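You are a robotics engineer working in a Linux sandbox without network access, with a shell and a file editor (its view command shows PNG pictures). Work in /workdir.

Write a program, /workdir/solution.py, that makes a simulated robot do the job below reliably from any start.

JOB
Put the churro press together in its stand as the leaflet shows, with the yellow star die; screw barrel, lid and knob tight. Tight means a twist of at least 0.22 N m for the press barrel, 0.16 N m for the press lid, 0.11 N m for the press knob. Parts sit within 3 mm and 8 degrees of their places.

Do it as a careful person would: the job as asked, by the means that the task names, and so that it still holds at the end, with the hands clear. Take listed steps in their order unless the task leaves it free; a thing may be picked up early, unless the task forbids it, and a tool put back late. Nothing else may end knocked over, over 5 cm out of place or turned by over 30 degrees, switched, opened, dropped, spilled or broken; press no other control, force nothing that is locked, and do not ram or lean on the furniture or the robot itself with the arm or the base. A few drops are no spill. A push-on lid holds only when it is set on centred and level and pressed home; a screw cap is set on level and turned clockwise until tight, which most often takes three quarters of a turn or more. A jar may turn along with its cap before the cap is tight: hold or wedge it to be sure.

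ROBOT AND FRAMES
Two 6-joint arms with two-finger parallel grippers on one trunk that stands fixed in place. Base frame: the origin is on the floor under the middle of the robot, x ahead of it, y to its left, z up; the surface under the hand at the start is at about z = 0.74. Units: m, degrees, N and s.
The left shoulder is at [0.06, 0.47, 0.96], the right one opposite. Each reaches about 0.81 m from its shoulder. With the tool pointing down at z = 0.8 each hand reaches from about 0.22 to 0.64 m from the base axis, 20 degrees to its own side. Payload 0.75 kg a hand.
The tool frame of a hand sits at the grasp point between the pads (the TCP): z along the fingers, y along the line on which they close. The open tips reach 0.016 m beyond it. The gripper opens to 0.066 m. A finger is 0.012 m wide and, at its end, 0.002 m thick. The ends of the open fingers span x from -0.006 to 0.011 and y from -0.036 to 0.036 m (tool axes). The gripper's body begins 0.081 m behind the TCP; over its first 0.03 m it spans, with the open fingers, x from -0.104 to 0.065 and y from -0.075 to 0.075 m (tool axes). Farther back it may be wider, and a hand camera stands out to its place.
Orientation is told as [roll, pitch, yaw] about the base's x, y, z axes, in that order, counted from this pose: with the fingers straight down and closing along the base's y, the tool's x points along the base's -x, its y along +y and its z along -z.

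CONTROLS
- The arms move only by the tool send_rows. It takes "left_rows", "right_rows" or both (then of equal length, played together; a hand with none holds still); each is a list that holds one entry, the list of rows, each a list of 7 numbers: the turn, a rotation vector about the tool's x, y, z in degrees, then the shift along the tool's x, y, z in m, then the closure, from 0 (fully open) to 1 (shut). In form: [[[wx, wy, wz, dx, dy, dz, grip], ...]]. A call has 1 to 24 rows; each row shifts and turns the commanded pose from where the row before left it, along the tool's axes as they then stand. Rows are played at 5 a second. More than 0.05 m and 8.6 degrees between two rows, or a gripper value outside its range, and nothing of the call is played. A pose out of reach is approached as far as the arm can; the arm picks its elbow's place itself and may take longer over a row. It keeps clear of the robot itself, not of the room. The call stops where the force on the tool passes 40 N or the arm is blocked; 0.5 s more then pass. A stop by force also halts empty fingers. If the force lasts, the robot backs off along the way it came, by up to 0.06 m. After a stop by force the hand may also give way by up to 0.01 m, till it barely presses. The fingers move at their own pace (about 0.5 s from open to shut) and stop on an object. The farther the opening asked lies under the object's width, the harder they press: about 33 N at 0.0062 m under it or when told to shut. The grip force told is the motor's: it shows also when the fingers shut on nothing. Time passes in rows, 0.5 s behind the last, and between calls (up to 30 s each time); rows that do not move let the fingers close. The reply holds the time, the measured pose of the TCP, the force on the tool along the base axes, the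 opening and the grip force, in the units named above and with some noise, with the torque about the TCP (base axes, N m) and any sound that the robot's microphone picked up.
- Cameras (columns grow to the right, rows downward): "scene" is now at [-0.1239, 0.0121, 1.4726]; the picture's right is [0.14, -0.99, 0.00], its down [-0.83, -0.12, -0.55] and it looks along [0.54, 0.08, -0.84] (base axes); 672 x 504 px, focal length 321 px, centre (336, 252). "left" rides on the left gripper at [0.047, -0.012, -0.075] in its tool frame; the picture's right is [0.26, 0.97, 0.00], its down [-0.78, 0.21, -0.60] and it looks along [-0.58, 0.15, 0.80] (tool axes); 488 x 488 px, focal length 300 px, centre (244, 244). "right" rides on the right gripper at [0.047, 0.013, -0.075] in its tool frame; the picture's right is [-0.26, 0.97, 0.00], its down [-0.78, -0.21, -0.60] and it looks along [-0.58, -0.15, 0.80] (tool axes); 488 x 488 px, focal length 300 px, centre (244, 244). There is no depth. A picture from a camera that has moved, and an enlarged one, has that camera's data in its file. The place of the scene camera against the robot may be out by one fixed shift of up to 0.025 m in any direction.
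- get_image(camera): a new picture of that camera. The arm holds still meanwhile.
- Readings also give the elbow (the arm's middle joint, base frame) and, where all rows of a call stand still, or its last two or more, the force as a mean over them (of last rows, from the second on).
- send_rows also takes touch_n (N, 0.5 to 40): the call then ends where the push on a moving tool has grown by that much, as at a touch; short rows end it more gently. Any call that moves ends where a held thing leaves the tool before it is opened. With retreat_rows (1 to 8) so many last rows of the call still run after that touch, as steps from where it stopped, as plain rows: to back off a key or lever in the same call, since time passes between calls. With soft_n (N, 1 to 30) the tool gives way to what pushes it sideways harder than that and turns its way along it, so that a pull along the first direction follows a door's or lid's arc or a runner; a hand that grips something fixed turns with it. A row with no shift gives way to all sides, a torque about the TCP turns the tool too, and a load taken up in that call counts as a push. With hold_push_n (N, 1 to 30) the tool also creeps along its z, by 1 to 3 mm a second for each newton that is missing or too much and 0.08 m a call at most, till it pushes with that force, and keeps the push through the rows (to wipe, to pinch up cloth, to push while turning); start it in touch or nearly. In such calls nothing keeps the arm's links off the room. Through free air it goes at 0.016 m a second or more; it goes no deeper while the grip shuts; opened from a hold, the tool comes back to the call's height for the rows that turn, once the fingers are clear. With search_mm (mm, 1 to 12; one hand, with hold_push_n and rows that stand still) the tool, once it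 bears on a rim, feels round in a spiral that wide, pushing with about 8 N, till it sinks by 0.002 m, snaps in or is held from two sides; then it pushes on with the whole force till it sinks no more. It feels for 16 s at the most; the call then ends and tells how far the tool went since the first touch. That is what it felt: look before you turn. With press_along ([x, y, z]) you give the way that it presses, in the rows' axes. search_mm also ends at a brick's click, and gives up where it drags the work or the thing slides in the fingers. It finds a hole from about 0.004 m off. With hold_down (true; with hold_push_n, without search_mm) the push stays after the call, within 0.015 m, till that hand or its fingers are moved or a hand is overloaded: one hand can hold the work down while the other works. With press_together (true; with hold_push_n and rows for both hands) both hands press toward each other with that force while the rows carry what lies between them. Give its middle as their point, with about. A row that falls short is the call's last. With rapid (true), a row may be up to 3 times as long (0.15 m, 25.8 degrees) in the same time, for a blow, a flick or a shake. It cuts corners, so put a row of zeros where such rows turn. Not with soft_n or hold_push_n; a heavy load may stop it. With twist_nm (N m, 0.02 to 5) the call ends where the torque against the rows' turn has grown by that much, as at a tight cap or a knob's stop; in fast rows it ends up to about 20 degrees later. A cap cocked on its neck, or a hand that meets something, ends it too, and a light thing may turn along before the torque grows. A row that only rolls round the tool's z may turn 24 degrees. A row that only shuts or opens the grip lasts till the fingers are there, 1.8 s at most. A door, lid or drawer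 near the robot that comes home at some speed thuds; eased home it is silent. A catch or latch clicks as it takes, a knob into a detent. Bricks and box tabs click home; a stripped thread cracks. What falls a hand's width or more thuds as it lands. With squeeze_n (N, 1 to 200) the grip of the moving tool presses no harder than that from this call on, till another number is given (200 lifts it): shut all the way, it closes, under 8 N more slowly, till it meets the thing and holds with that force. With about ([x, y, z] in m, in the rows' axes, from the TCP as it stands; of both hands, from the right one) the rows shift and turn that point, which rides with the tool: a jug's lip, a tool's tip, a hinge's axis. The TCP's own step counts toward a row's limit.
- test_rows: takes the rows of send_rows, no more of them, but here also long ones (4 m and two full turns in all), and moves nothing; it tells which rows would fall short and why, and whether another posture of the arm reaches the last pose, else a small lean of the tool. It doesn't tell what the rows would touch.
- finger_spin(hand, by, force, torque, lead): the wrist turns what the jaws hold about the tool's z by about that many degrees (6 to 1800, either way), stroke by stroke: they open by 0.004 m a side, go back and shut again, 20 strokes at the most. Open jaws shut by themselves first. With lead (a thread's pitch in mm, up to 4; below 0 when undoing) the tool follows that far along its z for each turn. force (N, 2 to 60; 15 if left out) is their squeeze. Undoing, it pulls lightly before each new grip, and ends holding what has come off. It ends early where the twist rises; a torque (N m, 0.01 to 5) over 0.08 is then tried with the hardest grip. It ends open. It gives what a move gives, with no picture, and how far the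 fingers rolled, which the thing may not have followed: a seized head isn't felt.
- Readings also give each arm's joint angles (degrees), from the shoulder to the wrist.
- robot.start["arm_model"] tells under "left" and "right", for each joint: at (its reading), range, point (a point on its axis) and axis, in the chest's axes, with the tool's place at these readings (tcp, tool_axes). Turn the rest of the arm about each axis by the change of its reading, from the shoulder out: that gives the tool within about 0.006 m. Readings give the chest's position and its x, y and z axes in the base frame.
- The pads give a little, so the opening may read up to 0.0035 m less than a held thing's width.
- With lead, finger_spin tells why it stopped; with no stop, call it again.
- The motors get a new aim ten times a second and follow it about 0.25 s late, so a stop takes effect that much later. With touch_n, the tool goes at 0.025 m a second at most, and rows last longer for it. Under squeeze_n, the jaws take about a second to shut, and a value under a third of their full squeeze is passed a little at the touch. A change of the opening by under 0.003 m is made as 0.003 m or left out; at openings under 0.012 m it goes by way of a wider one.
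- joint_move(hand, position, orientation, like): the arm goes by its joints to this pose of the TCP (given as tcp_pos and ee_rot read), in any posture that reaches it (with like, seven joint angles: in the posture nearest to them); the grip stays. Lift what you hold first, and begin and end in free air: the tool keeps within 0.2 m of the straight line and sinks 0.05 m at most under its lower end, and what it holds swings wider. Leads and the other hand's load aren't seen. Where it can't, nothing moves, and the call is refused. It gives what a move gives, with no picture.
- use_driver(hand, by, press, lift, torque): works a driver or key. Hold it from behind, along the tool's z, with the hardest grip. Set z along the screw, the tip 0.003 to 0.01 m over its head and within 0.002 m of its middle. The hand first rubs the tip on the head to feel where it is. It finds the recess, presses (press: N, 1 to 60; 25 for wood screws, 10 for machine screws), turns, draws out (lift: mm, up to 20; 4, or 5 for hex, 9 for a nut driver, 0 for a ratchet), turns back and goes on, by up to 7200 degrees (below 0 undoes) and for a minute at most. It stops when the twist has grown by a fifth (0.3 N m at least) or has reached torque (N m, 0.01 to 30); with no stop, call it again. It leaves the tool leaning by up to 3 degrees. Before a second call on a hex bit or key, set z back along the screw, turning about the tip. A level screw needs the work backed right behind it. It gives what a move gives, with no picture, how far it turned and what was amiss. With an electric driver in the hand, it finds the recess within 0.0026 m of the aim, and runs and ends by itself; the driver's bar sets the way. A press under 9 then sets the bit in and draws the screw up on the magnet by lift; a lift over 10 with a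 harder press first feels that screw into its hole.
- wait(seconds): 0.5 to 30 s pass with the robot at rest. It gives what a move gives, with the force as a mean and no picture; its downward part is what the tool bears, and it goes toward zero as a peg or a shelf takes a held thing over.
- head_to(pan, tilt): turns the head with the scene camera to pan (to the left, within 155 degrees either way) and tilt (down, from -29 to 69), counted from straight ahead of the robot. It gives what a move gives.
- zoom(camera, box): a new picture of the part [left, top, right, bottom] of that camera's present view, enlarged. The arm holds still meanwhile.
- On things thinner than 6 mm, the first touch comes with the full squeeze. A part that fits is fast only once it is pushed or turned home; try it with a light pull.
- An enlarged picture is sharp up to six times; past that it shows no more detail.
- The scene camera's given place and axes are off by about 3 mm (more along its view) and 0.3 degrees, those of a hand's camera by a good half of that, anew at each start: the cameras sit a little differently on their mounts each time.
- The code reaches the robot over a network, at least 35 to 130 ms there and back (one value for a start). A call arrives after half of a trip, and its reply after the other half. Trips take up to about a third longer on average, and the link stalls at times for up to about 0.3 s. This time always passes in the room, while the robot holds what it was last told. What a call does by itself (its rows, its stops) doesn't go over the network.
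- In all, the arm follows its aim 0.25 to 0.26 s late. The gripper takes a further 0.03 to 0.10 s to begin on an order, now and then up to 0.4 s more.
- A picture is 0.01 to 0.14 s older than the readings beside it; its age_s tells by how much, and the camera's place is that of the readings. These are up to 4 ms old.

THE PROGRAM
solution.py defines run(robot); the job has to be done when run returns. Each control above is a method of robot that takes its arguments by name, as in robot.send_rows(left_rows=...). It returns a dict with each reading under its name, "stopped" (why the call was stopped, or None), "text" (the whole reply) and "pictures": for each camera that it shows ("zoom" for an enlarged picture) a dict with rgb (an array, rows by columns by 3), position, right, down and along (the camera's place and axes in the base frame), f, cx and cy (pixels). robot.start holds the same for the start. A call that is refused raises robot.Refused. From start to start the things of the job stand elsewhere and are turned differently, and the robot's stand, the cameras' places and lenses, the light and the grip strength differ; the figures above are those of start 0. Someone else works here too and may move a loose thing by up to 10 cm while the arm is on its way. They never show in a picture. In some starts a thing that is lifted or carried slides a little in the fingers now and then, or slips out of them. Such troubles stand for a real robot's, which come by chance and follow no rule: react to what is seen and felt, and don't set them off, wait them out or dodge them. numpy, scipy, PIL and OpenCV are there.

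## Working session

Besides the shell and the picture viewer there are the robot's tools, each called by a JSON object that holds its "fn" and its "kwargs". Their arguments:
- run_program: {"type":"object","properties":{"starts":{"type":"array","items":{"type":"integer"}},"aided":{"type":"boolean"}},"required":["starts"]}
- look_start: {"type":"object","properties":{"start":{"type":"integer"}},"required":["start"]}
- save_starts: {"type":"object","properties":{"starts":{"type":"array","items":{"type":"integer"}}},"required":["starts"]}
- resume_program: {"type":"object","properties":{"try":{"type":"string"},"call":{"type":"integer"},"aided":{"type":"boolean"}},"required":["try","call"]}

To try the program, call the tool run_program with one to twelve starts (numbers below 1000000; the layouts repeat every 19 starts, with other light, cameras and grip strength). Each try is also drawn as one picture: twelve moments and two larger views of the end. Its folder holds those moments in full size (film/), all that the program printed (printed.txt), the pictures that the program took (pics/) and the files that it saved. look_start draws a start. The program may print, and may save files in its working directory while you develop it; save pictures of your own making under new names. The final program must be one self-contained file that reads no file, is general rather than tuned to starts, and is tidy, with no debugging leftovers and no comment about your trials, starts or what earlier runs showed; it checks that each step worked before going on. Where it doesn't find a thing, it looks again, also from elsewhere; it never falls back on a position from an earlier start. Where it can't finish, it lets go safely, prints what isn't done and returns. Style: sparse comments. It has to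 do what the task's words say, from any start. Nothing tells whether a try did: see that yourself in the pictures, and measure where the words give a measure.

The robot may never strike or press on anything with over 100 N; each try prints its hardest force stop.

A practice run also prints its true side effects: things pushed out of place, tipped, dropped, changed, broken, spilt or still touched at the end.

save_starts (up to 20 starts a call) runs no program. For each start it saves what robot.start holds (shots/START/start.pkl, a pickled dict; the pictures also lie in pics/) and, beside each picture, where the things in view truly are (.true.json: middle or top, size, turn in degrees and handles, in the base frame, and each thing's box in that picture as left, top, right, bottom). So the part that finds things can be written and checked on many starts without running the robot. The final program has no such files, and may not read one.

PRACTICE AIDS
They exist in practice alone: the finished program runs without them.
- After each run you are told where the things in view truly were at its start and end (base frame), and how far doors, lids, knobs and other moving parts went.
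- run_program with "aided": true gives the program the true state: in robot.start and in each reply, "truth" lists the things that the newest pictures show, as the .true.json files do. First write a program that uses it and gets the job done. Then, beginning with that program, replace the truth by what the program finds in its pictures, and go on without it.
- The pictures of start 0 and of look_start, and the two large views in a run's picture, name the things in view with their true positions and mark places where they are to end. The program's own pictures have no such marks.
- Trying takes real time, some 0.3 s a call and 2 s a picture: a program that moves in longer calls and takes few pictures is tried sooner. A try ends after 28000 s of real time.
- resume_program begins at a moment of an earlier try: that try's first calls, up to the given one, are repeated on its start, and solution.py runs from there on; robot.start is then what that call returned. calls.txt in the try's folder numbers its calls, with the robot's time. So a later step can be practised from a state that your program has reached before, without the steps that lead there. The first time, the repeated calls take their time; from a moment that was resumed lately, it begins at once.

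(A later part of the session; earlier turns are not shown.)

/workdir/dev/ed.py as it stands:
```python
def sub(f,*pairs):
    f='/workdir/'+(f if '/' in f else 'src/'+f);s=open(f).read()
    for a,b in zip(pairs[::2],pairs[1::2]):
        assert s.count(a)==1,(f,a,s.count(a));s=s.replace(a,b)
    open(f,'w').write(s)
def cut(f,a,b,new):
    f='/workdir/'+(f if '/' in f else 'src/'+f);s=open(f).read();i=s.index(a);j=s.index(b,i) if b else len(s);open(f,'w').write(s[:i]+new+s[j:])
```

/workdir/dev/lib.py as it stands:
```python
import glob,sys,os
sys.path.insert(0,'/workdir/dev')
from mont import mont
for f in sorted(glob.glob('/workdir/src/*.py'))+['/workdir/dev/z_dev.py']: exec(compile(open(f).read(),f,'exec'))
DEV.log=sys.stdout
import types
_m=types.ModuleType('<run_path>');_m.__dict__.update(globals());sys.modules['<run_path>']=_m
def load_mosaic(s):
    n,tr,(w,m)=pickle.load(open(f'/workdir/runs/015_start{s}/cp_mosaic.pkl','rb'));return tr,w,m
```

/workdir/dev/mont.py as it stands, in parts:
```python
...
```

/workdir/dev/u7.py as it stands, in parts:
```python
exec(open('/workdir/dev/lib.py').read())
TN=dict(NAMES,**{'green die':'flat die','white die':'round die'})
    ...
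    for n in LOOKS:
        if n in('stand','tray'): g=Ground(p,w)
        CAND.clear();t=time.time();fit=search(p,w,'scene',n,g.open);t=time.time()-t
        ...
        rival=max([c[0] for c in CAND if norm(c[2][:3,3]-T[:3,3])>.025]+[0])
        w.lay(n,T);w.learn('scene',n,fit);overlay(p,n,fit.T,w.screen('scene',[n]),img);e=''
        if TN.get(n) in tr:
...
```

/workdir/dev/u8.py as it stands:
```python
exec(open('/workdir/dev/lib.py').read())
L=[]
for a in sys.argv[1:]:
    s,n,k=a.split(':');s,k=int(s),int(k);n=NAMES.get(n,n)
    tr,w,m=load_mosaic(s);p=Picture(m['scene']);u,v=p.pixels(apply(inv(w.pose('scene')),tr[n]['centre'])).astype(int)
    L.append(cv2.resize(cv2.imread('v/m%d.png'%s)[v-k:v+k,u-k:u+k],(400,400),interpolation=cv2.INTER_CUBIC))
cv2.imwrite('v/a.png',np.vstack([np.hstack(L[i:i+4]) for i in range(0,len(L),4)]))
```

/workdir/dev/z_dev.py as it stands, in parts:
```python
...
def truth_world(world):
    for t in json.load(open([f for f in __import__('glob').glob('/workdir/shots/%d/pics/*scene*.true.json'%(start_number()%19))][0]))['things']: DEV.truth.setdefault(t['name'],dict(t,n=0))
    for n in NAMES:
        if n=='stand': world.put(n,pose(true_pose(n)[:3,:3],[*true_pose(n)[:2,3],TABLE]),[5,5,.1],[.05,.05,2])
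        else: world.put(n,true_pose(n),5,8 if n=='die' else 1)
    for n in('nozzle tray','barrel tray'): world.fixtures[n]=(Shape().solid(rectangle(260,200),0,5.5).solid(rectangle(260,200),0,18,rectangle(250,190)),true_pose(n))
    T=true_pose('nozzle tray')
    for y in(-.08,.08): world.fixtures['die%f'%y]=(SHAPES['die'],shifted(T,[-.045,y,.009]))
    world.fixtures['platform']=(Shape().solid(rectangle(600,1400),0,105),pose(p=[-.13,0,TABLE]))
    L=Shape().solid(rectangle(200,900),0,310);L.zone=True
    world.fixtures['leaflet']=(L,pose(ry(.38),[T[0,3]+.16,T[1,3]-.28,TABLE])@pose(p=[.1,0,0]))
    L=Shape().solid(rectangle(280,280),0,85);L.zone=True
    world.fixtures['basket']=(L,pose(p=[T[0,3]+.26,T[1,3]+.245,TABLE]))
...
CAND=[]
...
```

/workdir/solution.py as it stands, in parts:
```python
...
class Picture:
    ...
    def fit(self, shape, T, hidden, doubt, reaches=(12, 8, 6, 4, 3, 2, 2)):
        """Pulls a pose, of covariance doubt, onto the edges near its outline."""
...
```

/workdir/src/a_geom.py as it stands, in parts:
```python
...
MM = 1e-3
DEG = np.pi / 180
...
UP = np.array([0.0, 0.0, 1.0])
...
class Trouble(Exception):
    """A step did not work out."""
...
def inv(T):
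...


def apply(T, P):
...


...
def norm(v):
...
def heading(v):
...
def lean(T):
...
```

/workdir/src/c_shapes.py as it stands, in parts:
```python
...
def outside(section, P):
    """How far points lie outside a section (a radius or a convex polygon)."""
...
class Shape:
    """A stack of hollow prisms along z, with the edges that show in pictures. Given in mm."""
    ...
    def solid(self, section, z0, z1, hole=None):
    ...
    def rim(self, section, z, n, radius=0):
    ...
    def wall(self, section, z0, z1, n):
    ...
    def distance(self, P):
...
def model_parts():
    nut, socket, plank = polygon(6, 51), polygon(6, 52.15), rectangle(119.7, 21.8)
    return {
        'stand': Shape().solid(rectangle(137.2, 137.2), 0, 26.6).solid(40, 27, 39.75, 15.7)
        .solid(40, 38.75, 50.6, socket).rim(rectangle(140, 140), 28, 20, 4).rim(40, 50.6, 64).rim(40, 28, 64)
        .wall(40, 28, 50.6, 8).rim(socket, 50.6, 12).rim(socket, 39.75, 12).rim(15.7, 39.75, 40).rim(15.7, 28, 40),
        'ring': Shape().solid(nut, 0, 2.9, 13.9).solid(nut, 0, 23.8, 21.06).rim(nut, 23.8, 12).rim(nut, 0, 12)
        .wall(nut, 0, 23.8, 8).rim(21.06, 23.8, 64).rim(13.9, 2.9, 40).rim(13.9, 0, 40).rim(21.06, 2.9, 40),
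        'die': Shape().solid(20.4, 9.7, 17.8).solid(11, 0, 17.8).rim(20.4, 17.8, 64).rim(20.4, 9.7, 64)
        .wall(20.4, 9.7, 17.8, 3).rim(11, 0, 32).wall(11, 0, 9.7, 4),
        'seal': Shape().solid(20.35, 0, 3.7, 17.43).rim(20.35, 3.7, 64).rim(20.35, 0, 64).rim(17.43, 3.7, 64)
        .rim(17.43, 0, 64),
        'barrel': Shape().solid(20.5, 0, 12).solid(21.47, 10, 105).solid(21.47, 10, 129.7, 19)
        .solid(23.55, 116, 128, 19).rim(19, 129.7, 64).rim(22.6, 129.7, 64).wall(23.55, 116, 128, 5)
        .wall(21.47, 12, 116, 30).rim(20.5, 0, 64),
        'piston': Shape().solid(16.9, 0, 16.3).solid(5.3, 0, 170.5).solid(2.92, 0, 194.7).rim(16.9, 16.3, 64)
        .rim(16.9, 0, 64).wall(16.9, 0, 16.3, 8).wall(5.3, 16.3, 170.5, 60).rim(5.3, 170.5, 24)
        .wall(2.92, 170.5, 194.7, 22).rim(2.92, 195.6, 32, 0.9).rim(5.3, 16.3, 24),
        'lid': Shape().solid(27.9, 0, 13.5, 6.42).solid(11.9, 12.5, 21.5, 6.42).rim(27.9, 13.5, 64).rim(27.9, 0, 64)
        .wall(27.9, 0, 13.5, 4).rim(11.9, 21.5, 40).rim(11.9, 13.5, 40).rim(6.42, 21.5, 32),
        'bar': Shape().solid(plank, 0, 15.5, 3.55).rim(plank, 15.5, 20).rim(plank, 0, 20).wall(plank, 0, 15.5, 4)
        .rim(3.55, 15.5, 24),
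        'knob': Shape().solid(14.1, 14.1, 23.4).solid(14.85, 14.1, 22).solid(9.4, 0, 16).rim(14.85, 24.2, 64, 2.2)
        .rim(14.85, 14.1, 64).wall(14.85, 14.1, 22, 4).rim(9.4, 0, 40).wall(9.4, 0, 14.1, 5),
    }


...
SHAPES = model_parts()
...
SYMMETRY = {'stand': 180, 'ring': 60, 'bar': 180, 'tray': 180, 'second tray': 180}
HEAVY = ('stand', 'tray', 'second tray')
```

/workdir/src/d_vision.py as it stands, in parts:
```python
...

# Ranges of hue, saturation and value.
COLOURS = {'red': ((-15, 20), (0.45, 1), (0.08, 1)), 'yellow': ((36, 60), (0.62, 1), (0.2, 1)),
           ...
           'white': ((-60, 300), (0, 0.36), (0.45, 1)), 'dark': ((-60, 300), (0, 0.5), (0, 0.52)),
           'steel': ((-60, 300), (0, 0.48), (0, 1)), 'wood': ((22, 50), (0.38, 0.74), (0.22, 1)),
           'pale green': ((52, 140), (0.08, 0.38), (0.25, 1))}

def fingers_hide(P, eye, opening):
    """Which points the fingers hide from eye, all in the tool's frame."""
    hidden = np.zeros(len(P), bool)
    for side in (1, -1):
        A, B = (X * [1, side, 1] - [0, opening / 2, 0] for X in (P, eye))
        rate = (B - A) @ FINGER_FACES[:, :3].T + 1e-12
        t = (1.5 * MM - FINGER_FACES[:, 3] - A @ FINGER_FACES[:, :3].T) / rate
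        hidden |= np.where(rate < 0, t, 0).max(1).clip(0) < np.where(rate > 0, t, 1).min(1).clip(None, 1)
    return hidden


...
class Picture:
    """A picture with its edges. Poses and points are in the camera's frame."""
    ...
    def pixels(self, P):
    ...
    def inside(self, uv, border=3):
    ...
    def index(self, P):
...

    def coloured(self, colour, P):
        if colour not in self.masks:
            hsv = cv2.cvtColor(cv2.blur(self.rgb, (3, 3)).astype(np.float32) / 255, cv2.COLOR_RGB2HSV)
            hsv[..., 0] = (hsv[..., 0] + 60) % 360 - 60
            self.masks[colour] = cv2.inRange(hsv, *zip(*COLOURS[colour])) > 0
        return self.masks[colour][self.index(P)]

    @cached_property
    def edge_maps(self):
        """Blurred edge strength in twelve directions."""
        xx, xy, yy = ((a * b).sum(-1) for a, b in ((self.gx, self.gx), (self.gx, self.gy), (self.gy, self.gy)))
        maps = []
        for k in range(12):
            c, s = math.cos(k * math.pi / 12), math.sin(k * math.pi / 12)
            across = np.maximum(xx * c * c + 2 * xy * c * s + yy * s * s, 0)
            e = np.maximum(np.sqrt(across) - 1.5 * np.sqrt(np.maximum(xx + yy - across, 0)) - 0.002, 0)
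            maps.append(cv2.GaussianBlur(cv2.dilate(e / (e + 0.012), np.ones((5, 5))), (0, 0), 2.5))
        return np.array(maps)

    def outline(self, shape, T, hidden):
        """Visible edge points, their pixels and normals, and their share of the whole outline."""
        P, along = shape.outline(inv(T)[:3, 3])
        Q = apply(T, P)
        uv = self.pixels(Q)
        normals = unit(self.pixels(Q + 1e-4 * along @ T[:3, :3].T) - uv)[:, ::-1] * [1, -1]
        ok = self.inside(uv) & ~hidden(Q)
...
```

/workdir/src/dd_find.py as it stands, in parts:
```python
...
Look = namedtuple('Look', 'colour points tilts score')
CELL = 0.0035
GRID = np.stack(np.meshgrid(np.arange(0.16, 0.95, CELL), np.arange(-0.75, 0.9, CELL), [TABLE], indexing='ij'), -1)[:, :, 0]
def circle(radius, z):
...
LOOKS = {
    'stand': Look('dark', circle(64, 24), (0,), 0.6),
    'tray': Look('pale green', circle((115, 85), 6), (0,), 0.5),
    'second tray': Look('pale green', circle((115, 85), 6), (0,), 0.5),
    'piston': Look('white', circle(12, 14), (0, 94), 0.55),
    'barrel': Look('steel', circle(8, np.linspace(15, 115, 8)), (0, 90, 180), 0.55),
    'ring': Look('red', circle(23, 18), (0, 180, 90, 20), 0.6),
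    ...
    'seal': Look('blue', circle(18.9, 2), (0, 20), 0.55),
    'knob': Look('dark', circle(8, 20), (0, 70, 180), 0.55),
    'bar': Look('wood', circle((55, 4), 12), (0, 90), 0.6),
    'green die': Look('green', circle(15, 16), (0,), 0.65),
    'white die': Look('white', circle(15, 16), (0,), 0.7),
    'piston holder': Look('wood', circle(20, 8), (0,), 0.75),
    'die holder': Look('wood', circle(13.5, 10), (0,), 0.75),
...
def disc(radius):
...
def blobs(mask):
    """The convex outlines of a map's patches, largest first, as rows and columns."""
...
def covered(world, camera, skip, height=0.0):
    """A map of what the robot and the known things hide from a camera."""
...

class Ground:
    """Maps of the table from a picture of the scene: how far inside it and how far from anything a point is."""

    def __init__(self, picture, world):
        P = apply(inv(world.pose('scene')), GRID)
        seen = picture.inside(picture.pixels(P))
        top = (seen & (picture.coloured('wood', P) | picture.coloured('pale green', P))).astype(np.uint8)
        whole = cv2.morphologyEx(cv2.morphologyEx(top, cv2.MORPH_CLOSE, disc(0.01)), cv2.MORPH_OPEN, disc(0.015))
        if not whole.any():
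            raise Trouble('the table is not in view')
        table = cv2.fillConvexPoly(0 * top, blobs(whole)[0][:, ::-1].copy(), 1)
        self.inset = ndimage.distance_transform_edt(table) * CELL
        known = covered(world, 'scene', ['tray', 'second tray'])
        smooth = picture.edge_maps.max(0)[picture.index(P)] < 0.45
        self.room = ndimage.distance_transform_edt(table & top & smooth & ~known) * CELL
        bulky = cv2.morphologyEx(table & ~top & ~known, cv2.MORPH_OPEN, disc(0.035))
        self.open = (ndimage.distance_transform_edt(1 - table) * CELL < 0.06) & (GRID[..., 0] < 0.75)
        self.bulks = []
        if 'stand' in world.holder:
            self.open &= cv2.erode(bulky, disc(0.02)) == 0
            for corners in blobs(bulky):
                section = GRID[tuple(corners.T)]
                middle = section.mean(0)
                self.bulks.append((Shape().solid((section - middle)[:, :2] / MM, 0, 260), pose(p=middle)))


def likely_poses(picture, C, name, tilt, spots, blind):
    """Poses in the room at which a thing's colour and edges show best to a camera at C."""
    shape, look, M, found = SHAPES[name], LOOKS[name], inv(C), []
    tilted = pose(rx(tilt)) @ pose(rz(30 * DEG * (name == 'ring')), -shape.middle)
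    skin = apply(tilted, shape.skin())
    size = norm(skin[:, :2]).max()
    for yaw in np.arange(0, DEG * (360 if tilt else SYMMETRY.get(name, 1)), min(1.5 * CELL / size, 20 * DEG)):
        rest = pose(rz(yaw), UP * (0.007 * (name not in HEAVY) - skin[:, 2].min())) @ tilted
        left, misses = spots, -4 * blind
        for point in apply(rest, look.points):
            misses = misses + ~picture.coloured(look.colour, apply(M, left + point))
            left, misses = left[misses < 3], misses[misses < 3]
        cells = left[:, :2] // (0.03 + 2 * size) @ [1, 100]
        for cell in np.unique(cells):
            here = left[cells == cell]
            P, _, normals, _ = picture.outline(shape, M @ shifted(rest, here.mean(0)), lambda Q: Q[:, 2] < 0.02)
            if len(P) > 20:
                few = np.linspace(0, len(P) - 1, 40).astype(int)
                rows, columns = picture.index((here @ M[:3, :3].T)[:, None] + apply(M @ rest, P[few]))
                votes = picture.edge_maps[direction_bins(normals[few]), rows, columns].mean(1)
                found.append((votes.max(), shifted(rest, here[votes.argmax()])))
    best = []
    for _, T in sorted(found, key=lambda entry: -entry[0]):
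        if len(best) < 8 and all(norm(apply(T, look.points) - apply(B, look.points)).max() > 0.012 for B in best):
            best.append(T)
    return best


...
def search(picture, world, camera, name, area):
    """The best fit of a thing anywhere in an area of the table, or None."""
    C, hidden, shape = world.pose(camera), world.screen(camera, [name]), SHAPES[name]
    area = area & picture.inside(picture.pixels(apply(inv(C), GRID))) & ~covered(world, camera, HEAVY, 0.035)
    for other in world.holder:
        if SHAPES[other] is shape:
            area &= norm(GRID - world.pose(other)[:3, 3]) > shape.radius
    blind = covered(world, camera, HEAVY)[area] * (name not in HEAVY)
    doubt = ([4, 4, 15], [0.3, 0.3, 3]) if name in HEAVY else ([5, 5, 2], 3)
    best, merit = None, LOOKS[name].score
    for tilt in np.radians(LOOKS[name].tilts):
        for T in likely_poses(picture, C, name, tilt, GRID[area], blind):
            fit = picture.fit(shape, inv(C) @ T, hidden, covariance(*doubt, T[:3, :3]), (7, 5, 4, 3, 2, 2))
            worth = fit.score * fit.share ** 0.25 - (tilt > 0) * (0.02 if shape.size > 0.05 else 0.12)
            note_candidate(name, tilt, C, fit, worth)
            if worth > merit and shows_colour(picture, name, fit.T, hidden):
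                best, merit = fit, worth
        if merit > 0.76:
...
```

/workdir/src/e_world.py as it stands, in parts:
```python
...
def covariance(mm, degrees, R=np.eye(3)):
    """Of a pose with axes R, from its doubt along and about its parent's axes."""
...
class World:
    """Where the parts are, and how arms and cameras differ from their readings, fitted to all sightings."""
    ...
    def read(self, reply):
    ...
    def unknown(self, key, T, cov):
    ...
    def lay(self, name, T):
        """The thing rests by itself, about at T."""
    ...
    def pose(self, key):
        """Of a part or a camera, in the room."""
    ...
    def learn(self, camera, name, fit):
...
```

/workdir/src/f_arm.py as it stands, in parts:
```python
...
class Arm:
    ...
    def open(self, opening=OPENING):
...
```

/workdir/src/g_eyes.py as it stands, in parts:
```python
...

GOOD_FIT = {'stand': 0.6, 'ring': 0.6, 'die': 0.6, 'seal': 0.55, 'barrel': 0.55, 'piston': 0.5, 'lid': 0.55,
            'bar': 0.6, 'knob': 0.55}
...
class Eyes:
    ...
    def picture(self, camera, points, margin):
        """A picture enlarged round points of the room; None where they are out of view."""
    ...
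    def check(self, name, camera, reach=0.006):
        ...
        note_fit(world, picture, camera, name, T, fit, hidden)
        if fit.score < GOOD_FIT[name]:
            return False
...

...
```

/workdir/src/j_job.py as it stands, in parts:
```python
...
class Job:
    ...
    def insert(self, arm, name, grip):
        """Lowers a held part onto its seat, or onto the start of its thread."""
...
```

```bash
cd /workdir && cat > /tmp/e.py <<'E'
import sys;sys.path.insert(0,'/workdir/dev')
from ed import *
cut('d_vision.py',"# Ranges of hue","def fingers_hide",'''# Ranges of hue, saturation and brightness, the last against the bright parts of the picture.
COLOURS = {'red': ((-15, 20), (0.45, 1), (0.08, 9)), 'yellow': ((36, 60), (0.62, 1), (0.25, 9)),
           'green': ((90, 150), (0.34, 1), (0.1, 9)), 'blue': ((195, 250), (0.2, 1), (0.05, 9)),
           'white': ((-60, 300), (0, 0.36), (0.6, 9)), 'dark': ((-60, 300), (0, 0.45), (0, 0.52)),
           'steel': ((-60, 58), (0, 0.48), (0, 9)), 'wood': ((26, 46), (0.4, 0.74), (0.3, 9)),
           'pale green': ((55, 140), (0.1, 0.38), (0.35, 9))}


''')
cut('d_vision.py',"    def coloured(","    @cached_property\n    def edge_maps",'''    @cached_property
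    def hsv(self):
        h, s, v = cv2.split(cv2.cvtColor(cv2.blur(self.rgb, (3, 3)).astype(np.float32) / 255, cv2.COLOR_RGB2HSV))
        return cv2.merge([((h + 60) % 360 - 60) * (s > 0.1), s, v / max(np.percentile(v[::4, ::4], 85), 0.55)])

    def coloured(self, colour, P):
        if colour not in self.masks:
            self.masks[colour] = cv2.inRange(self.hsv, *zip(*COLOURS[colour])) > 0
        return self.masks[colour][self.index(P)]

''')
cut('dd_find.py',"class Ground","def likely_poses",'''def distances(world, names, height):
    """A map of how far it is, up to 20 cm, to the nearest of some things."""
    least = np.full(GRID.shape[:2], 0.2)
    for name in names:
        T, shape = world.pose(name), SHAPES[name]
        near = norm(GRID - apply(T, shape.middle)) < shape.size + 0.2
        least[near] = np.minimum(least[near], shape.distance(apply(inv(T), GRID[near] + UP * height)))
    return least


class Ground:
    """Maps of the table from a picture of the scene: how far inside it and how far from anything a point is."""

    def __init__(self, picture, world):
        P = apply(inv(world.pose('scene')), GRID)
        seen, hsv = picture.inside(picture.pixels(P)), picture.hsv[picture.index(P)]
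        sample = hsv[seen & picture.coloured('wood', P) & (abs(GRID[..., 1]) < 0.45)]
        if len(sample) < 1000:
            raise Trouble('the table is not in view')
        wood = seen & (abs(hsv - np.median(sample, 0)) < [3.5, 0.08, 0.4]).all(-1)
        top = (wood | (distances(world, set(TRAYS) & set(world.holder), 0.002) < 0.004)).astype(np.uint8)
        whole = cv2.morphologyEx(cv2.morphologyEx(top, cv2.MORPH_OPEN, disc(0.01)), cv2.MORPH_CLOSE, disc(0.02))
        table = cv2.fillConvexPoly(0 * top, blobs(whole)[0][:, ::-1].copy(), 1)
        self.inset = ndimage.distance_transform_edt(table) * CELL
        known = covered(world, 'scene', TRAYS)
        smooth = picture.edge_maps.max(0)[picture.index(P)] < 0.45
        self.room = ndimage.distance_transform_edt(table & top & smooth & ~known) * CELL
        bulky = cv2.morphologyEx(table & ~top & ~known, cv2.MORPH_OPEN, disc(0.04))
        self.open = (ndimage.distance_transform_edt(1 - table) * CELL < 0.06) & (GRID[..., 0] < 0.75)
        self.bulks = []
        if 'stand' in world.holder:
            self.open &= cv2.erode(bulky, disc(0.02)) == 0
            for corners in blobs(bulky):
                section = GRID[tuple(corners.T)]
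                middle = section.mean(0)
                self.bulks.append((Shape().solid((section - middle)[:, :2] / MM, 0, 260), pose(p=middle)))


''')
sub('dd_find.py',"""    for other in world.holder:
        if SHAPES[other] is shape:
            area &= norm(GRID - world.pose(other)[:3, 3]) > shape.radius
""","""    area &= distances(world, [other for other in world.holder if (other in TRAYS) == (name in TRAYS)], 0.012) > 0.01
""","else ([5, 5, 2], 3)","else ([5, 5, 5], 3)",
"""    'stand': Look('dark', circle(64, 24), (0,), 0.6),
""","",
"""    'piston': Look(""","""    'stand': Look('dark', circle(64, 24), (0,), 0.6),
    'piston': Look(""",
"""    'knob': Look('dark', circle(8, 20), (0, 70, 180), 0.55),
""","",
"""    'piston holder':""","""    'knob': Look('dark', circle(10, 21), (0, 70, 180), 0.55),
    'piston holder':""")
sub('c_shapes.py',"HEAVY = ('stand', 'tray', 'second tray')","TRAYS = ('tray', 'second tray')\nHEAVY = ('stand', *TRAYS)",".rim(20.5, 0, 64),",".rim(20.5, 0, 64).rim(18.6, 0, 64),")
cut('g_eyes.py',"GOOD_FIT = ","PLAY =","")
sub('g_eyes.py',"GOOD_FIT[name]","LOOKS[name].score")
sub('dev/u7.py',"if n in('stand','tray')","if n in('piston','tray')")
E
python3 /tmp/e.py; export OPENBLAS_NUM_THREADS=1; (python3 dev/u7.py 3 0 5 6 7 22 > /tmp/o1 &  python3 dev/u7.py 9 10 11 12 16 41 > /tmp/o2; wait); cat /tmp/o1 /tmp/o2; python3 dev/mont.py v/a.png 3 1.2 v/g{3,0,5,6,7,9,10,11,12,16,22,41}.png
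```

```text
3 10s traay .86/.79 | secay .86/.50 | stand .95/.00 | pison .81/.34 | barel .81/.41 | rinng .90/.30 | lidid .97/.25 | dieie .95/.47 | seaal .84/.00 | barar .96/.49 3s | greie .91/.00 | whiie .95/.39 | knoob .89/.44 | piser .86/.33 | die holder NONE(.45)
0 13s traay .74/.67 | secay .69/.49 | stand .95/.00 | pison .79/.34 ERR [-11.  -4.   9.] 0/0 | barel .76/.34 ERR [-6. -3.  9.] 3/0 | rinng .91/.31 ERR [-7.  .  7.] 0/0 | lidid .91/.26 ERR [-12.  -3.  1.] 1/0 | dieie .81/.42 | seaal .89/.00 | barar .86/.44 ERR [-11.  -2.   8.] 4/0 3s | greie .93/.00 | whiie .97/.56 ERR [-7.  2.  8.] 1/0 | knoob .72/.57 ERR [-2. -6.  6.] 67/0 | piston holder NONE(.66) | dieer .96/.46
5 9s traay .74/.63 | secay .76/.38 | stand .97/.00 | pison .83/.39 ERR [-7. -3.  7.] 0/0 | barel .87/.39 | rinng .94/.32 ERR [-6. -2.  9.] 0/0 | lidid .94/.31 ERR [-1.  -1.  1.] 1/0 | dieie .97/.31 | seaal .91/.00 | barar .99/.34 ERR [-8. -3. 1.] 1/0 | greie .96/.00 | whiie .99/.55 | knoob .82/.54 | piston holder NONE(.70) | dieer .97/.37
6 10s traay .90/.88 | secay .88/.33 | stand .95/.00 | pison .82/.33 | barel .83/.35 | rinng .92/.31 | lidid .97/.16 | dieie .97/.34 | seaal .97/.00 | barar .92/.52 3s | greie .96/.00 | whiie .99/.61 | knoob .87/.55 | piser .79/.58 | dieer .97/.48
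7 23s traay .81/.77 | secay .77/.41 | stand .96/.00 | pison .76/.46 ERR [-5.  1. 1.] 1/0 6s | barel .69/.65 ERR [146.  72.   9.] 90/89 6s | rinng .92/.29 | lidid .95/.28 | dieie .92/.33 | seaal .87/.00 | barar .93/.48 ERR [-5.  .  9.] 0/0 | greie .97/.00 | whiie .96/.73 | knoob .66/.63 | piser .81/.50 | dieer .93/.43
22 9s traay .76/.72 | second tray NONE(.47) | stand .95/.00 | pison .83/.32 | barel .83/.39 | rinng .93/.28 | lidid .95/.26 | dieie .96/.35 | seaal .93/.00 | barar .90/.45 | greie .94/.00 | whiie .99/.39 | knoob .87/.65 | piser .77/.47 | die holder NONE(.43)
9 19s traay .89/.82 | secay .78/.49 | stand .94/.00 | pison .84/.48 ERR [-5.  2.  9.] 2/0 | barel .73/.73 ERR [ 215. -114.    3.] 94/90 8s | rinng .84/.35 | lidid .94/.33 | dieie .96/.35 | seaal .79/.00 | barar .91/.51 3s | greie .90/.00 | whiie .95/.44 | knoob .92/.62 | piser .85/.34 | die holder NONE(.42)
10 20s traay .81/.63 | secay .73/.25 | stand .94/.00 | pison .68/.45 ERR [-2. -4. 1.] 1/0 5s | barel .76/.65 6s | rinng .92/.30 ERR [-7. -1.  9.] 0/0 | lidid .94/.31 ERR [-6. -2.  9.] 1/0 | dieie .98/.31 | seaal .95/.00 | barar .86/.44 | greie .96/.00 | whiie .98/.36 | knoob .84/.59 | piston holder NONE(.69) | die holder NONE(.47)
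11 10s traay .81/.78 | secay .79/.51 | stand .93/.00 | pison .76/.27 ERR [-9.  1.  8.] 1/0 | barel .80/.30 | rinng .90/.31 | lidid .93/.23 | dieie .93/.34 | seaal .88/.00 | barar .90/.55 3s | greie .93/.00 | whiie .98/.61 | knoob .81/.61 | piston holder NONE(.73) | dieer .97/.47
12 12s traay .75/.68 | secay .78/.34 | stand .96/.00 | pison .79/.48 | barel .84/.34 | rinng .87/.33 | lidid .93/.16 | dieie .94/.31 | seaal .95/.00 | barar .94/.44 3s | greie .94/.00 | whiie .98/.43 | knoob .60/.44 ERR [ 4. -7. -2.] 60/0 | piser .85/.39 | dieer .83/.43
16 15s traay .86/.48 | secay .81/.41 | stand .96/.00 | pison .83/.29 ERR [-5.  3.  8.] 1/0 | barel .80/.72 4s | rinng .88/.24 | lidid .97/.25 | dieie .95/.36 | seaal .91/.00 | barar .97/.33 | greie .92/.00 | whiie .98/.36 | knoob .76/.44 | piston holder NONE(.74) | dieer .96/.41
41 15s traay .66/.65 | secay .68/.41 | stand .95/.00 | pison .83/.27 ERR [-8.  1.  8.] 1/0 | barel .71/.70 ERR [155. -27. -33.] 88/0 6s | rinng .89/.29 | lidid .92/.26 ERR [-7.  1.  8.] 0/0 | dieie .98/.43 | seaal .86/.00 ERR [  7.   4. -1.] 4/0 | barar .90/.48 | greie .93/.00 | whiie .99/.62 | knoob .82/.48 | piston holder NONE(.74) | die holder NONE(.39)
```

View /workdir/v/a.png

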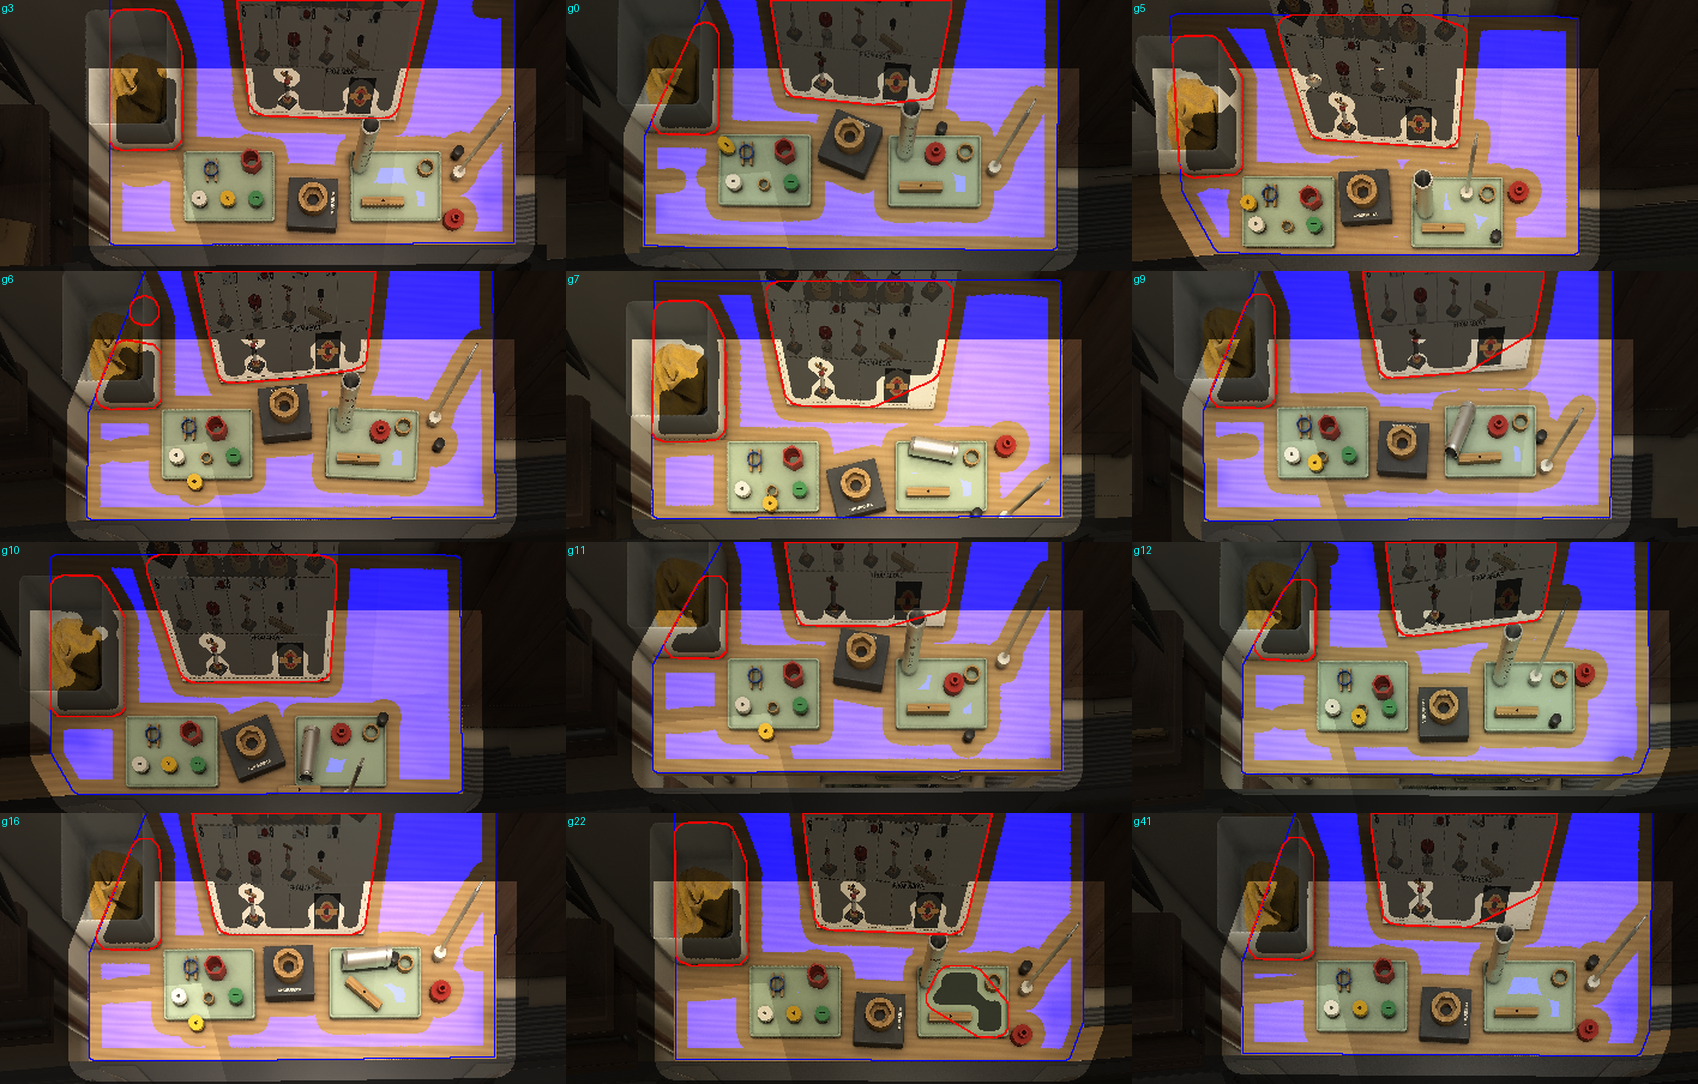

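```bash
cd /workdir && cat > /tmp/e.py <<'E'
import sys;sys.path.insert(0,'/workdir/dev')
from ed import *
sub('dd_find.py',"""    'stand': Look('dark', circle(64, 24), (0,), 0.6),
""","",
"""    'tray': Look(""","""    'stand': Look('dark', circle(64, 24), (0,), 0.6),
    'tray': Look(""",
"""        if 'stand' in world.holder:
            self.open &= cv2.erode(bulky, disc(0.02)) == 0
            for corners in blobs(bulky):
                section = GRID[tuple(corners.T)]
                middle = section.mean(0)
                self.bulks.append((Shape().solid((section - middle)[:, :2] / MM, 0, 260), pose(p=middle)))
""","""        for corners in blobs(bulky) if set(HEAVY) <= set(world.holder) else []:
            section = GRID[tuple(corners.T)]
            middle = section.mean(0)
            self.bulks.append((Shape().solid((section - middle)[:, :2] / MM, 0, 260), pose(p=middle)))
            self.open &= outside(section[:, :2], GRID.reshape(-1, 3)).reshape(seen.shape) > 0.01
""",
"doubt = ([4, 4, 15], [0.3, 0.3, 3]) if name in HEAVY else ([5, 5, 5], 3)",
"doubt = ([4, 4, 1 if name in TRAYS else 15], [0.3, 0.3, 3]) if name in HEAVY else (5, 3)")
sub('dev/u7.py',"if n in('piston','tray')","if n in('piston','stand')","w.learn('scene',n,fit)","w.learn('scene',n,fit._replace(info=fit.info/500) if n in TRAYS else fit)")
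E
python3 /tmp/e.py; export OPENBLAS_NUM_THREADS=1; (python3 dev/u7.py 3 0 5 6 7 22 > /tmp/o1 &  python3 dev/u7.py 9 10 11 12 16 41 > /tmp/o2; wait); cat /tmp/o1 /tmp/o2; python3 dev/u8.py 0:knob:50 12:knob:50 7:knob:50 16:knob:50 7:barrel:120 9:barrel:120 10:barrel:120 16:barrel:120
```

```text
3 9s stand .96/.00 | traay .88/.87 | secay .87/.61 | pison .81/.32 | barel .81/.35 | rinng .90/.28 | lidid .97/.32 | dieie .95/.00 | seaal .90/.00 | barar .96/.48 | greie .91/.00 | whiie .95/.39 | knoob .88/.65 | piser .86/.30 | die holder NONE(.43)
0 11s stand .95/.00 | traay .88/.71 | secay .67/.38 | pison .84/.33 ERR [-11.   3.   7.] 1/0 | barel .80/.33 | rinng .91/.28 | lidid .95/.22 | dieie .82/.35 | seaal .89/.00 | barar .91/.31 3s | greie .93/.00 | whiie .98/.59 | knoob .72/.56 ERR [-1.   .   5.] 4/0 | piston holder NONE(.73) | dieer .95/.45
5 9s stand .96/.00 | traay .72/.48 | secay .76/.59 | pison .83/.39 | barel .90/.26 | rinng .92/.31 | lidid .95/.23 | dieie .96/.00 | seaal .91/.00 | barar .99/.40 | greie .95/.00 | whiie .99/.61 | knoob .82/.54 | piston holder NONE(.70) | dieer .96/.44
6 9s stand .94/.00 | traay .88/.82 | secay .82/.49 | pison .83/.25 | barel .83/.35 | rinng .92/.32 | lidid .96/.22 | dieie .97/.33 | seaal .85/.00 ERR [  6.   5. -11.] 5/0 | barar .93/.54 3s | greie .96/.00 | whiie .99/.43 | knoob .87/.45 | piser .83/.44 | dieer .97/.34
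7 13s stand .96/.00 | traay .93/.71 | secay .71/.42 | pison .77/.29 | barel .81/.62 | rinng .92/.32 | lidid .96/.31 | dieie .90/.00 | seaal .87/.00 | barar .93/.43 | greie .97/.00 | whiie .97/.34 | knoob .66/.49 | piser .82/.29 | dieer .93/.38
22 9s stand .95/.00 | traay .85/.80 | secay .80/.41 | pison .83/.31 | barel .84/.33 | rinng .93/.26 | lidid .94/.25 | dieie .95/.00 | seaal .93/.00 | barar .91/.51 | greie .94/.00 | whiie .99/.40 | knoob .87/.67 | piser .78/.60 | die holder NONE(.42)
9 17s stand .94/.00 | traay .91/.68 | secay .68/.49 | pison .83/.48 | barel .69/.61 7s | rinng .84/.35 | lidid .95/.22 | dieie .96/.34 | seaal .79/.00 | barar .92/.48 3s | greie .90/.00 | whiie .95/.59 | knoob .91/.61 | piser .85/.26 | dieer .83/.38
10 17s stand .94/.00 | traay .86/.63 | secay .63/.41 | pison .61/.37 4s | barel .72/.58 4s | rinng .91/.29 | lidid .96/.19 | dieie .97/.00 | seaal .96/.00 | barar .85/.46 | greie .96/.00 | whiie .98/.60 | knoob .82/.57 | piston holder NONE(.58) | die holder NONE(.46)
11 10s stand .94/.00 | traay .77/.75 | secay .75/.36 | pison .76/.26 | barel .80/.30 | rinng .90/.26 | lidid .94/.14 | dieie .94/.28 | seaal .89/.00 | barar .90/.28 3s | greie .92/.00 | whiie .98/.51 | knoob .79/.68 | piston holder NONE(.72) | dieer .97/.48
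12 17s stand .96/.00 | traay .77/.77 | secay .77/.41 | pison .78/.48 | barel .57/.45 ERR [-1. -. -2.] 179/0 7s | rinng .88/.30 | lidid .93/.20 | dieie .93/.23 | seaal .96/.00 | barar .95/.45 | greie .95/.00 | whiie .98/.46 | knoob .88/.53 | piser .84/.38 | dieer .83/.42
16 13s stand .96/.00 | traay .87/.70 | secay .70/.34 | pison .83/.25 | barel .81/.71 3s | rinng .84/.28 | lidid .97/.24 | dieie .93/.30 | seaal .91/.00 | barar .98/.44 | greie .92/.00 | whiie .98/.52 | knob NONE(.64) | piston holder NONE(.57) | dieer .96/.51
41 12s stand .95/.00 | traay .82/.80 | secay .79/.46 | pison .83/.29 | barel .60/.57 ERR [-2. -.  2.] 179/0 4s | rinng .89/.24 | lidid .94/.25 | dieie .98/.00 | seaal .97/.00 | barar .93/.49 | greie .94/.00 | whiie .99/.63 | knoob .83/.65 | piser .80/.34 | die holder NONE(.41)
```

View /workdir/v/a.png

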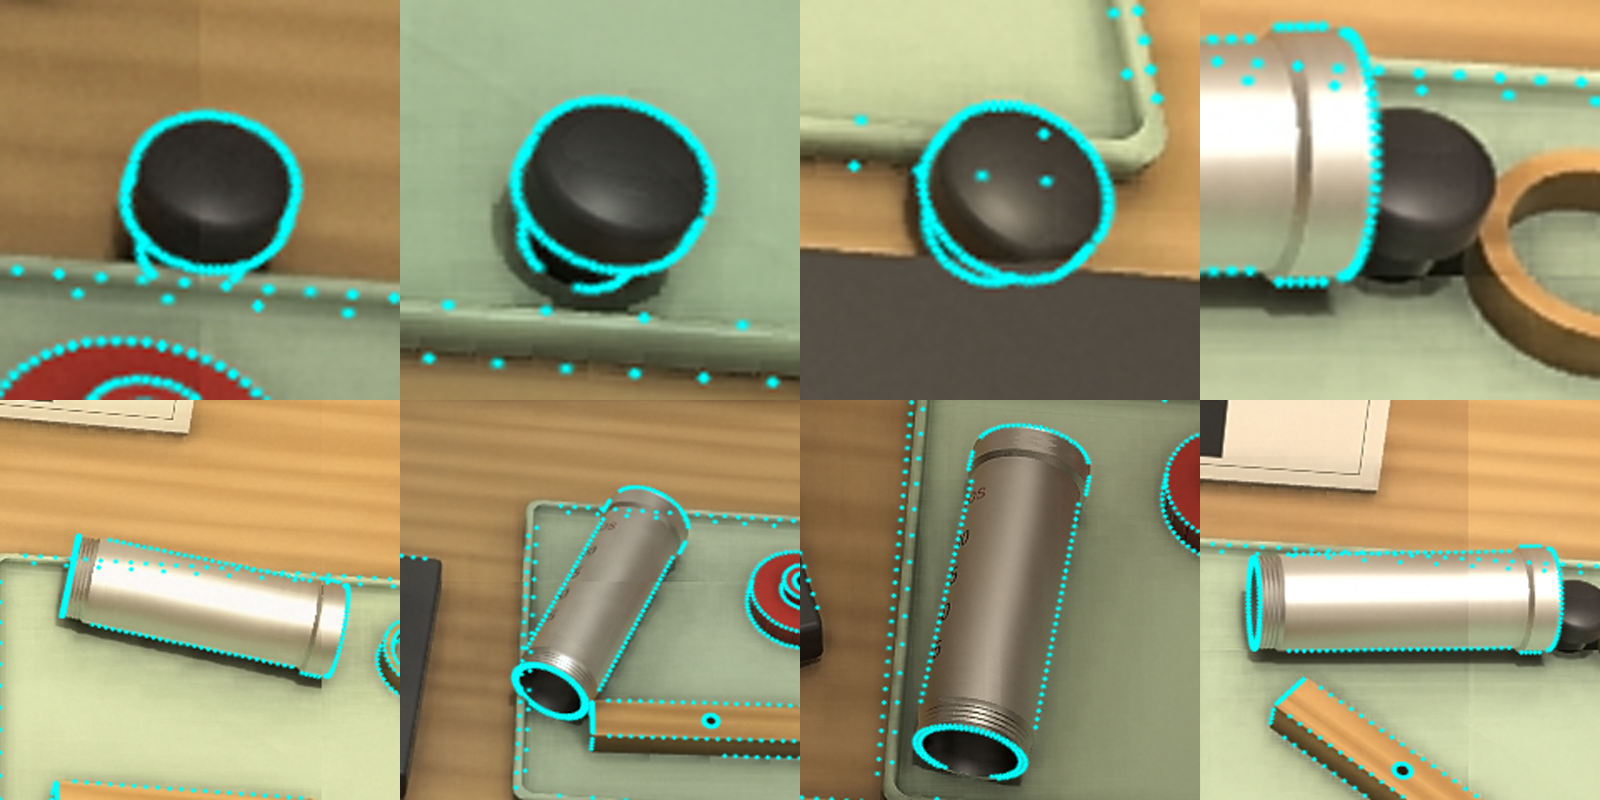

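```bash
cd /workdir && cat > /tmp/e.py <<'E'
import sys;sys.path.insert(0,'/workdir/dev')
from ed import *
sub('d_vision.py',"'steel': ((-60, 58)","'steel': ((-60, 300)")
sub('d_vision.py',"((h + 60) % 360 - 60) * (s > 0.1)","(h + 60) % 360 - 60")
E
python3 /tmp/e.py; cat > dev/u10.py <<'E'
exec(open('/workdir/dev/lib.py').read())
def model(k):
    b=Shape().solid(20.5, 0, 12).solid(21.47, 10, 105).solid(21.47, 10, 129.7, 19).solid(23.55, 116, 128, 19).rim(19, 129.7, 64).rim(22.6, 129.7, 64).wall(23.55, 116, 128, 5).wall(21.47, 12, 116, 30).rim(20.5, 0, 64)
    if k==0: return b.rim(18.6,0,64)
    if k==1: return b.rim(17.6,0,64)
    if k==2: return b.rim(17.6,0,64).rim(21.5,115.5,64)
    if k==3: return b.rim(17.6,0,64).rim(21.5,114,64).wall(23.55, 116, 128, 6)
for s in map(int,sys.argv[1:]):
    tr,w0,m=load_mosaic(s);p=Picture(m['scene']);w=World();w.q,w.opening=w0.q,w0.opening;d=m['scene']
    w.unknown('scene',pose(Rotation.from_matrix(np.stack([d['right'],d['down'],d['along']],1)).as_matrix(),d['position']),covariance(12,.35))
    g=Ground(p,w)
    for n in HEAVY:
        fit=search(p,w,'scene',n,g.open);w.lay(n,w.pose('scene')@fit.T);w.learn('scene',n,fit._replace(info=fit.info/500) if n in TRAYS else fit)
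    g=Ground(p,w);o=''
    for k in range(4):
        SHAPES['barrel']=model(k);CAND.clear();search(p,w,'scene','barrel',g.open);t=tr['press barrel']
        L=sorted(CAND,key=lambda c:-c[0]);mid=lambda c:norm(apply(c[2],UP*.065)-t['centre'])<.035
        f=lambda L:'%.2f'%max([c[0] for c in L]+[0])
        o+=' | %s%s yaw %4.0f lean %.0f flip %s else %s'%(f(L),'' if mid(L[0]) else ' WRONG',heading(L[0][2][:3,2])/DEG,lean(L[0][2])/DEG,f([c for c in L if mid(c) and c[2][:3,2]@L[0][2][:3,2]<0]),f([c for c in L if not mid(c)]))
    print(s,o)
E
export OPENBLAS_NUM_THREADS=1; (python3 dev/u10.py 7 9 12 > /tmp/o1 &  python3 dev/u10.py 10 16 41 > /tmp/o2; wait); cat /tmp/o1 /tmp/o2
```

```text
7  | 0.61 yaw   79 lean 91 flip 0.60 else 0.50 | 0.61 yaw   79 lean 91 flip 0.60 else 0.50 | 0.57 yaw -101 lean 90 flip 0.54 else 0.45 | 0.62 yaw   79 lean 91 flip 0.53 else 0.52
9  | 0.69 WRONG yaw   90 lean 92 flip 0.69 else 0.69 | 0.77 yaw  -23 lean 89 flip 0.62 else 0.69 | 0.74 yaw  -23 lean 89 flip 0.62 else 0.60 | 0.71 yaw  -23 lean 89 flip 0.53 else 0.59
12  | 0.84 yaw   43 lean 0 flip 0.00 else 0.46 | 0.84 yaw   43 lean 0 flip 0.00 else 0.46 | 0.84 yaw   43 lean 0 flip 0.00 else 0.46 | 0.81 yaw   40 lean 0 flip 0.00 else 0.47
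10  | 0.73 yaw   -7 lean 88 flip 0.52 else 0.62 | 0.74 yaw   -7 lean 89 flip 0.52 else 0.62 | 0.74 yaw   -7 lean 89 flip 0.52 else 0.55 | 0.69 yaw   -7 lean 89 flip 0.44 else 0.53
16  | 0.81 yaw  -86 lean 88 flip 0.71 else 0.70 | 0.84 yaw  -86 lean 88 flip 0.71 else 0.70 | 0.82 yaw  -86 lean 88 flip 0.64 else 0.68 | 0.75 yaw  -86 lean 88 flip 0.62 else 0.67
41  | 0.82 yaw -138 lean 0 flip 0.00 else 0.42 | 0.82 yaw -138 lean 0 flip 0.00 else 0.42 | 0.82 yaw -138 lean 0 flip 0.00 else 0.42 | 0.79 yaw -128 lean 0 flip 0.00 else 0.42
```

```bash
cd /workdir && cat > dev/u9.py <<'E'
exec(open('/workdir/dev/lib.py').read())
def bal(rgb):
    rgb=np.float32(rgb)/255;h=cv2.cvtColor(rgb,cv2.COLOR_RGB2HSV);m=cv2.inRange(h,(26,.42,.35),(44,.68,1))>0
    g=np.array([.7,.53,.32])/np.median(rgb[m],0);return g/g.mean()
for s in [3,22,41,0,5,6,11,12]:
    tr,w,m=load_mosaic(s);g=bal(m['scene']['rgb']);p=Picture(dict(m['scene'],rgb=np.clip(m['scene']['rgb']*g,0,255)))
    c=np.array(tr['press barrel']['centre']);P=c+np.outer(np.linspace(-.05,.05,6),UP)
    print(s,' '.join('%d/%.2f/%.2f'%tuple(r) for r in p.hsv[p.index(apply(inv(w.pose('scene')),np.vstack([P,np.add(tr['barrel tray']['centre'],[-.01,0,0])])))]))
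E
export OPENBLAS_NUM_THREADS=1; python3 dev/u9.py
```

```text
3 51/0.29/0.69 54/0.28/0.70 40/0.38/0.62 37/0.40/0.56 37/0.42/0.60 42/0.17/0.23 74/0.23/1.11
22 53/0.29/0.67 55/0.28/0.70 40/0.42/0.63 38/0.42/0.56 41/0.40/0.63 59/0.14/0.28 74/0.23/1.03
41 67/0.26/0.73 39/0.40/0.64 43/0.35/0.66 37/0.40/0.55 39/0.38/0.64 59/0.12/0.26 72/0.23/1.02
0 68/0.24/0.72 59/0.24/0.72 50/0.28/0.69 35/0.37/0.59 42/0.38/0.69 44/0.14/0.34 71/0.22/1.00
5 46/0.33/0.69 45/0.36/0.69 43/0.36/0.70 44/0.35/0.69 43/0.31/0.75 47/0.21/0.24 70/0.21/1.02
6 59/0.24/0.72 53/0.29/0.72 46/0.32/0.72 32/0.40/0.68 36/0.41/0.69 33/0.15/0.32 63/0.22/0.95
11 61/0.24/0.72 55/0.28/0.73 51/0.28/0.70 45/0.31/0.74 45/0.32/0.71 35/0.24/0.23 67/0.22/1.01
12 63/0.24/0.73 50/0.30/0.71 44/0.35/0.71 41/0.36/0.69 40/0.39/0.68 46/0.19/0.25 68/0.22/1.02
```

```bash
cd /workdir && cat > /tmp/e.py <<'E'
import sys;sys.path.insert(0,'/workdir/dev')
from ed import *
sub('d_vision.py',"'steel': ((-60, 300)","'steel': ((-60, 60)")
sub('d_vision.py',"(h + 60) % 360 - 60","((h + 60) % 360 - 60) * (s > 0.14)")
sub('dd_find.py',"np.linspace(15, 115, 8)","np.linspace(45, 105, 8)")
sub('c_shapes.py',".rim(18.6, 0, 64)",".rim(17.6, 0, 64).rim(21.5, 115.5, 64)")
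E
python3 /tmp/e.py; export OPENBLAS_NUM_THREADS=1; (python3 dev/u10.py 7 9 12 > /tmp/o1 &  python3 dev/u10.py 10 16 41 > /tmp/o2; wait); cat /tmp/o1 /tmp/o2
```

```text
7  | 0.71 WRONG yaw   41 lean 90 flip 0.60 else 0.71 | 0.82 yaw -100 lean 89 flip 0.61 else 0.74 | 0.66 yaw   80 lean 91 flip 0.57 else 0.49 | 0.62 yaw   79 lean 91 flip 0.53 else 0.42
9  | 0.72 yaw  -23 lean 89 flip 0.62 else 0.48 | 0.77 yaw  -23 lean 89 flip 0.62 else 0.59 | 0.74 yaw  -23 lean 89 flip 0.62 else 0.41 | 0.71 yaw  -23 lean 89 flip 0.53 else 0.43
12  | 0.84 yaw   43 lean 0 flip 0.00 else 0.38 | 0.84 yaw   43 lean 0 flip 0.00 else 0.38 | 0.84 yaw   43 lean 0 flip 0.00 else 0.38 | 0.81 yaw   40 lean 0 flip 0.00 else 0.29
10  | 0.73 yaw   -7 lean 88 flip 0.52 else 0.57 | 0.74 yaw   -7 lean 89 flip 0.52 else 0.57 | 0.74 yaw   -7 lean 89 flip 0.52 else 0.54 | 0.69 yaw   -7 lean 89 flip 0.44 else 0.55
16  | 0.81 yaw  -86 lean 88 flip 0.71 else 0.70 | 0.84 yaw  -86 lean 88 flip 0.71 else 0.70 | 0.81 yaw  -86 lean 88 flip 0.64 else 0.68 | 0.75 yaw  -86 lean 88 flip 0.62 else 0.67
41  | 0.82 yaw -138 lean 0 flip 0.00 else 0.30 | 0.82 yaw -138 lean 0 flip 0.00 else 0.30 | 0.82 yaw -138 lean 0 flip 0.00 else 0.30 | 0.79 yaw -128 lean 0 flip 0.00 else 0.30
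```

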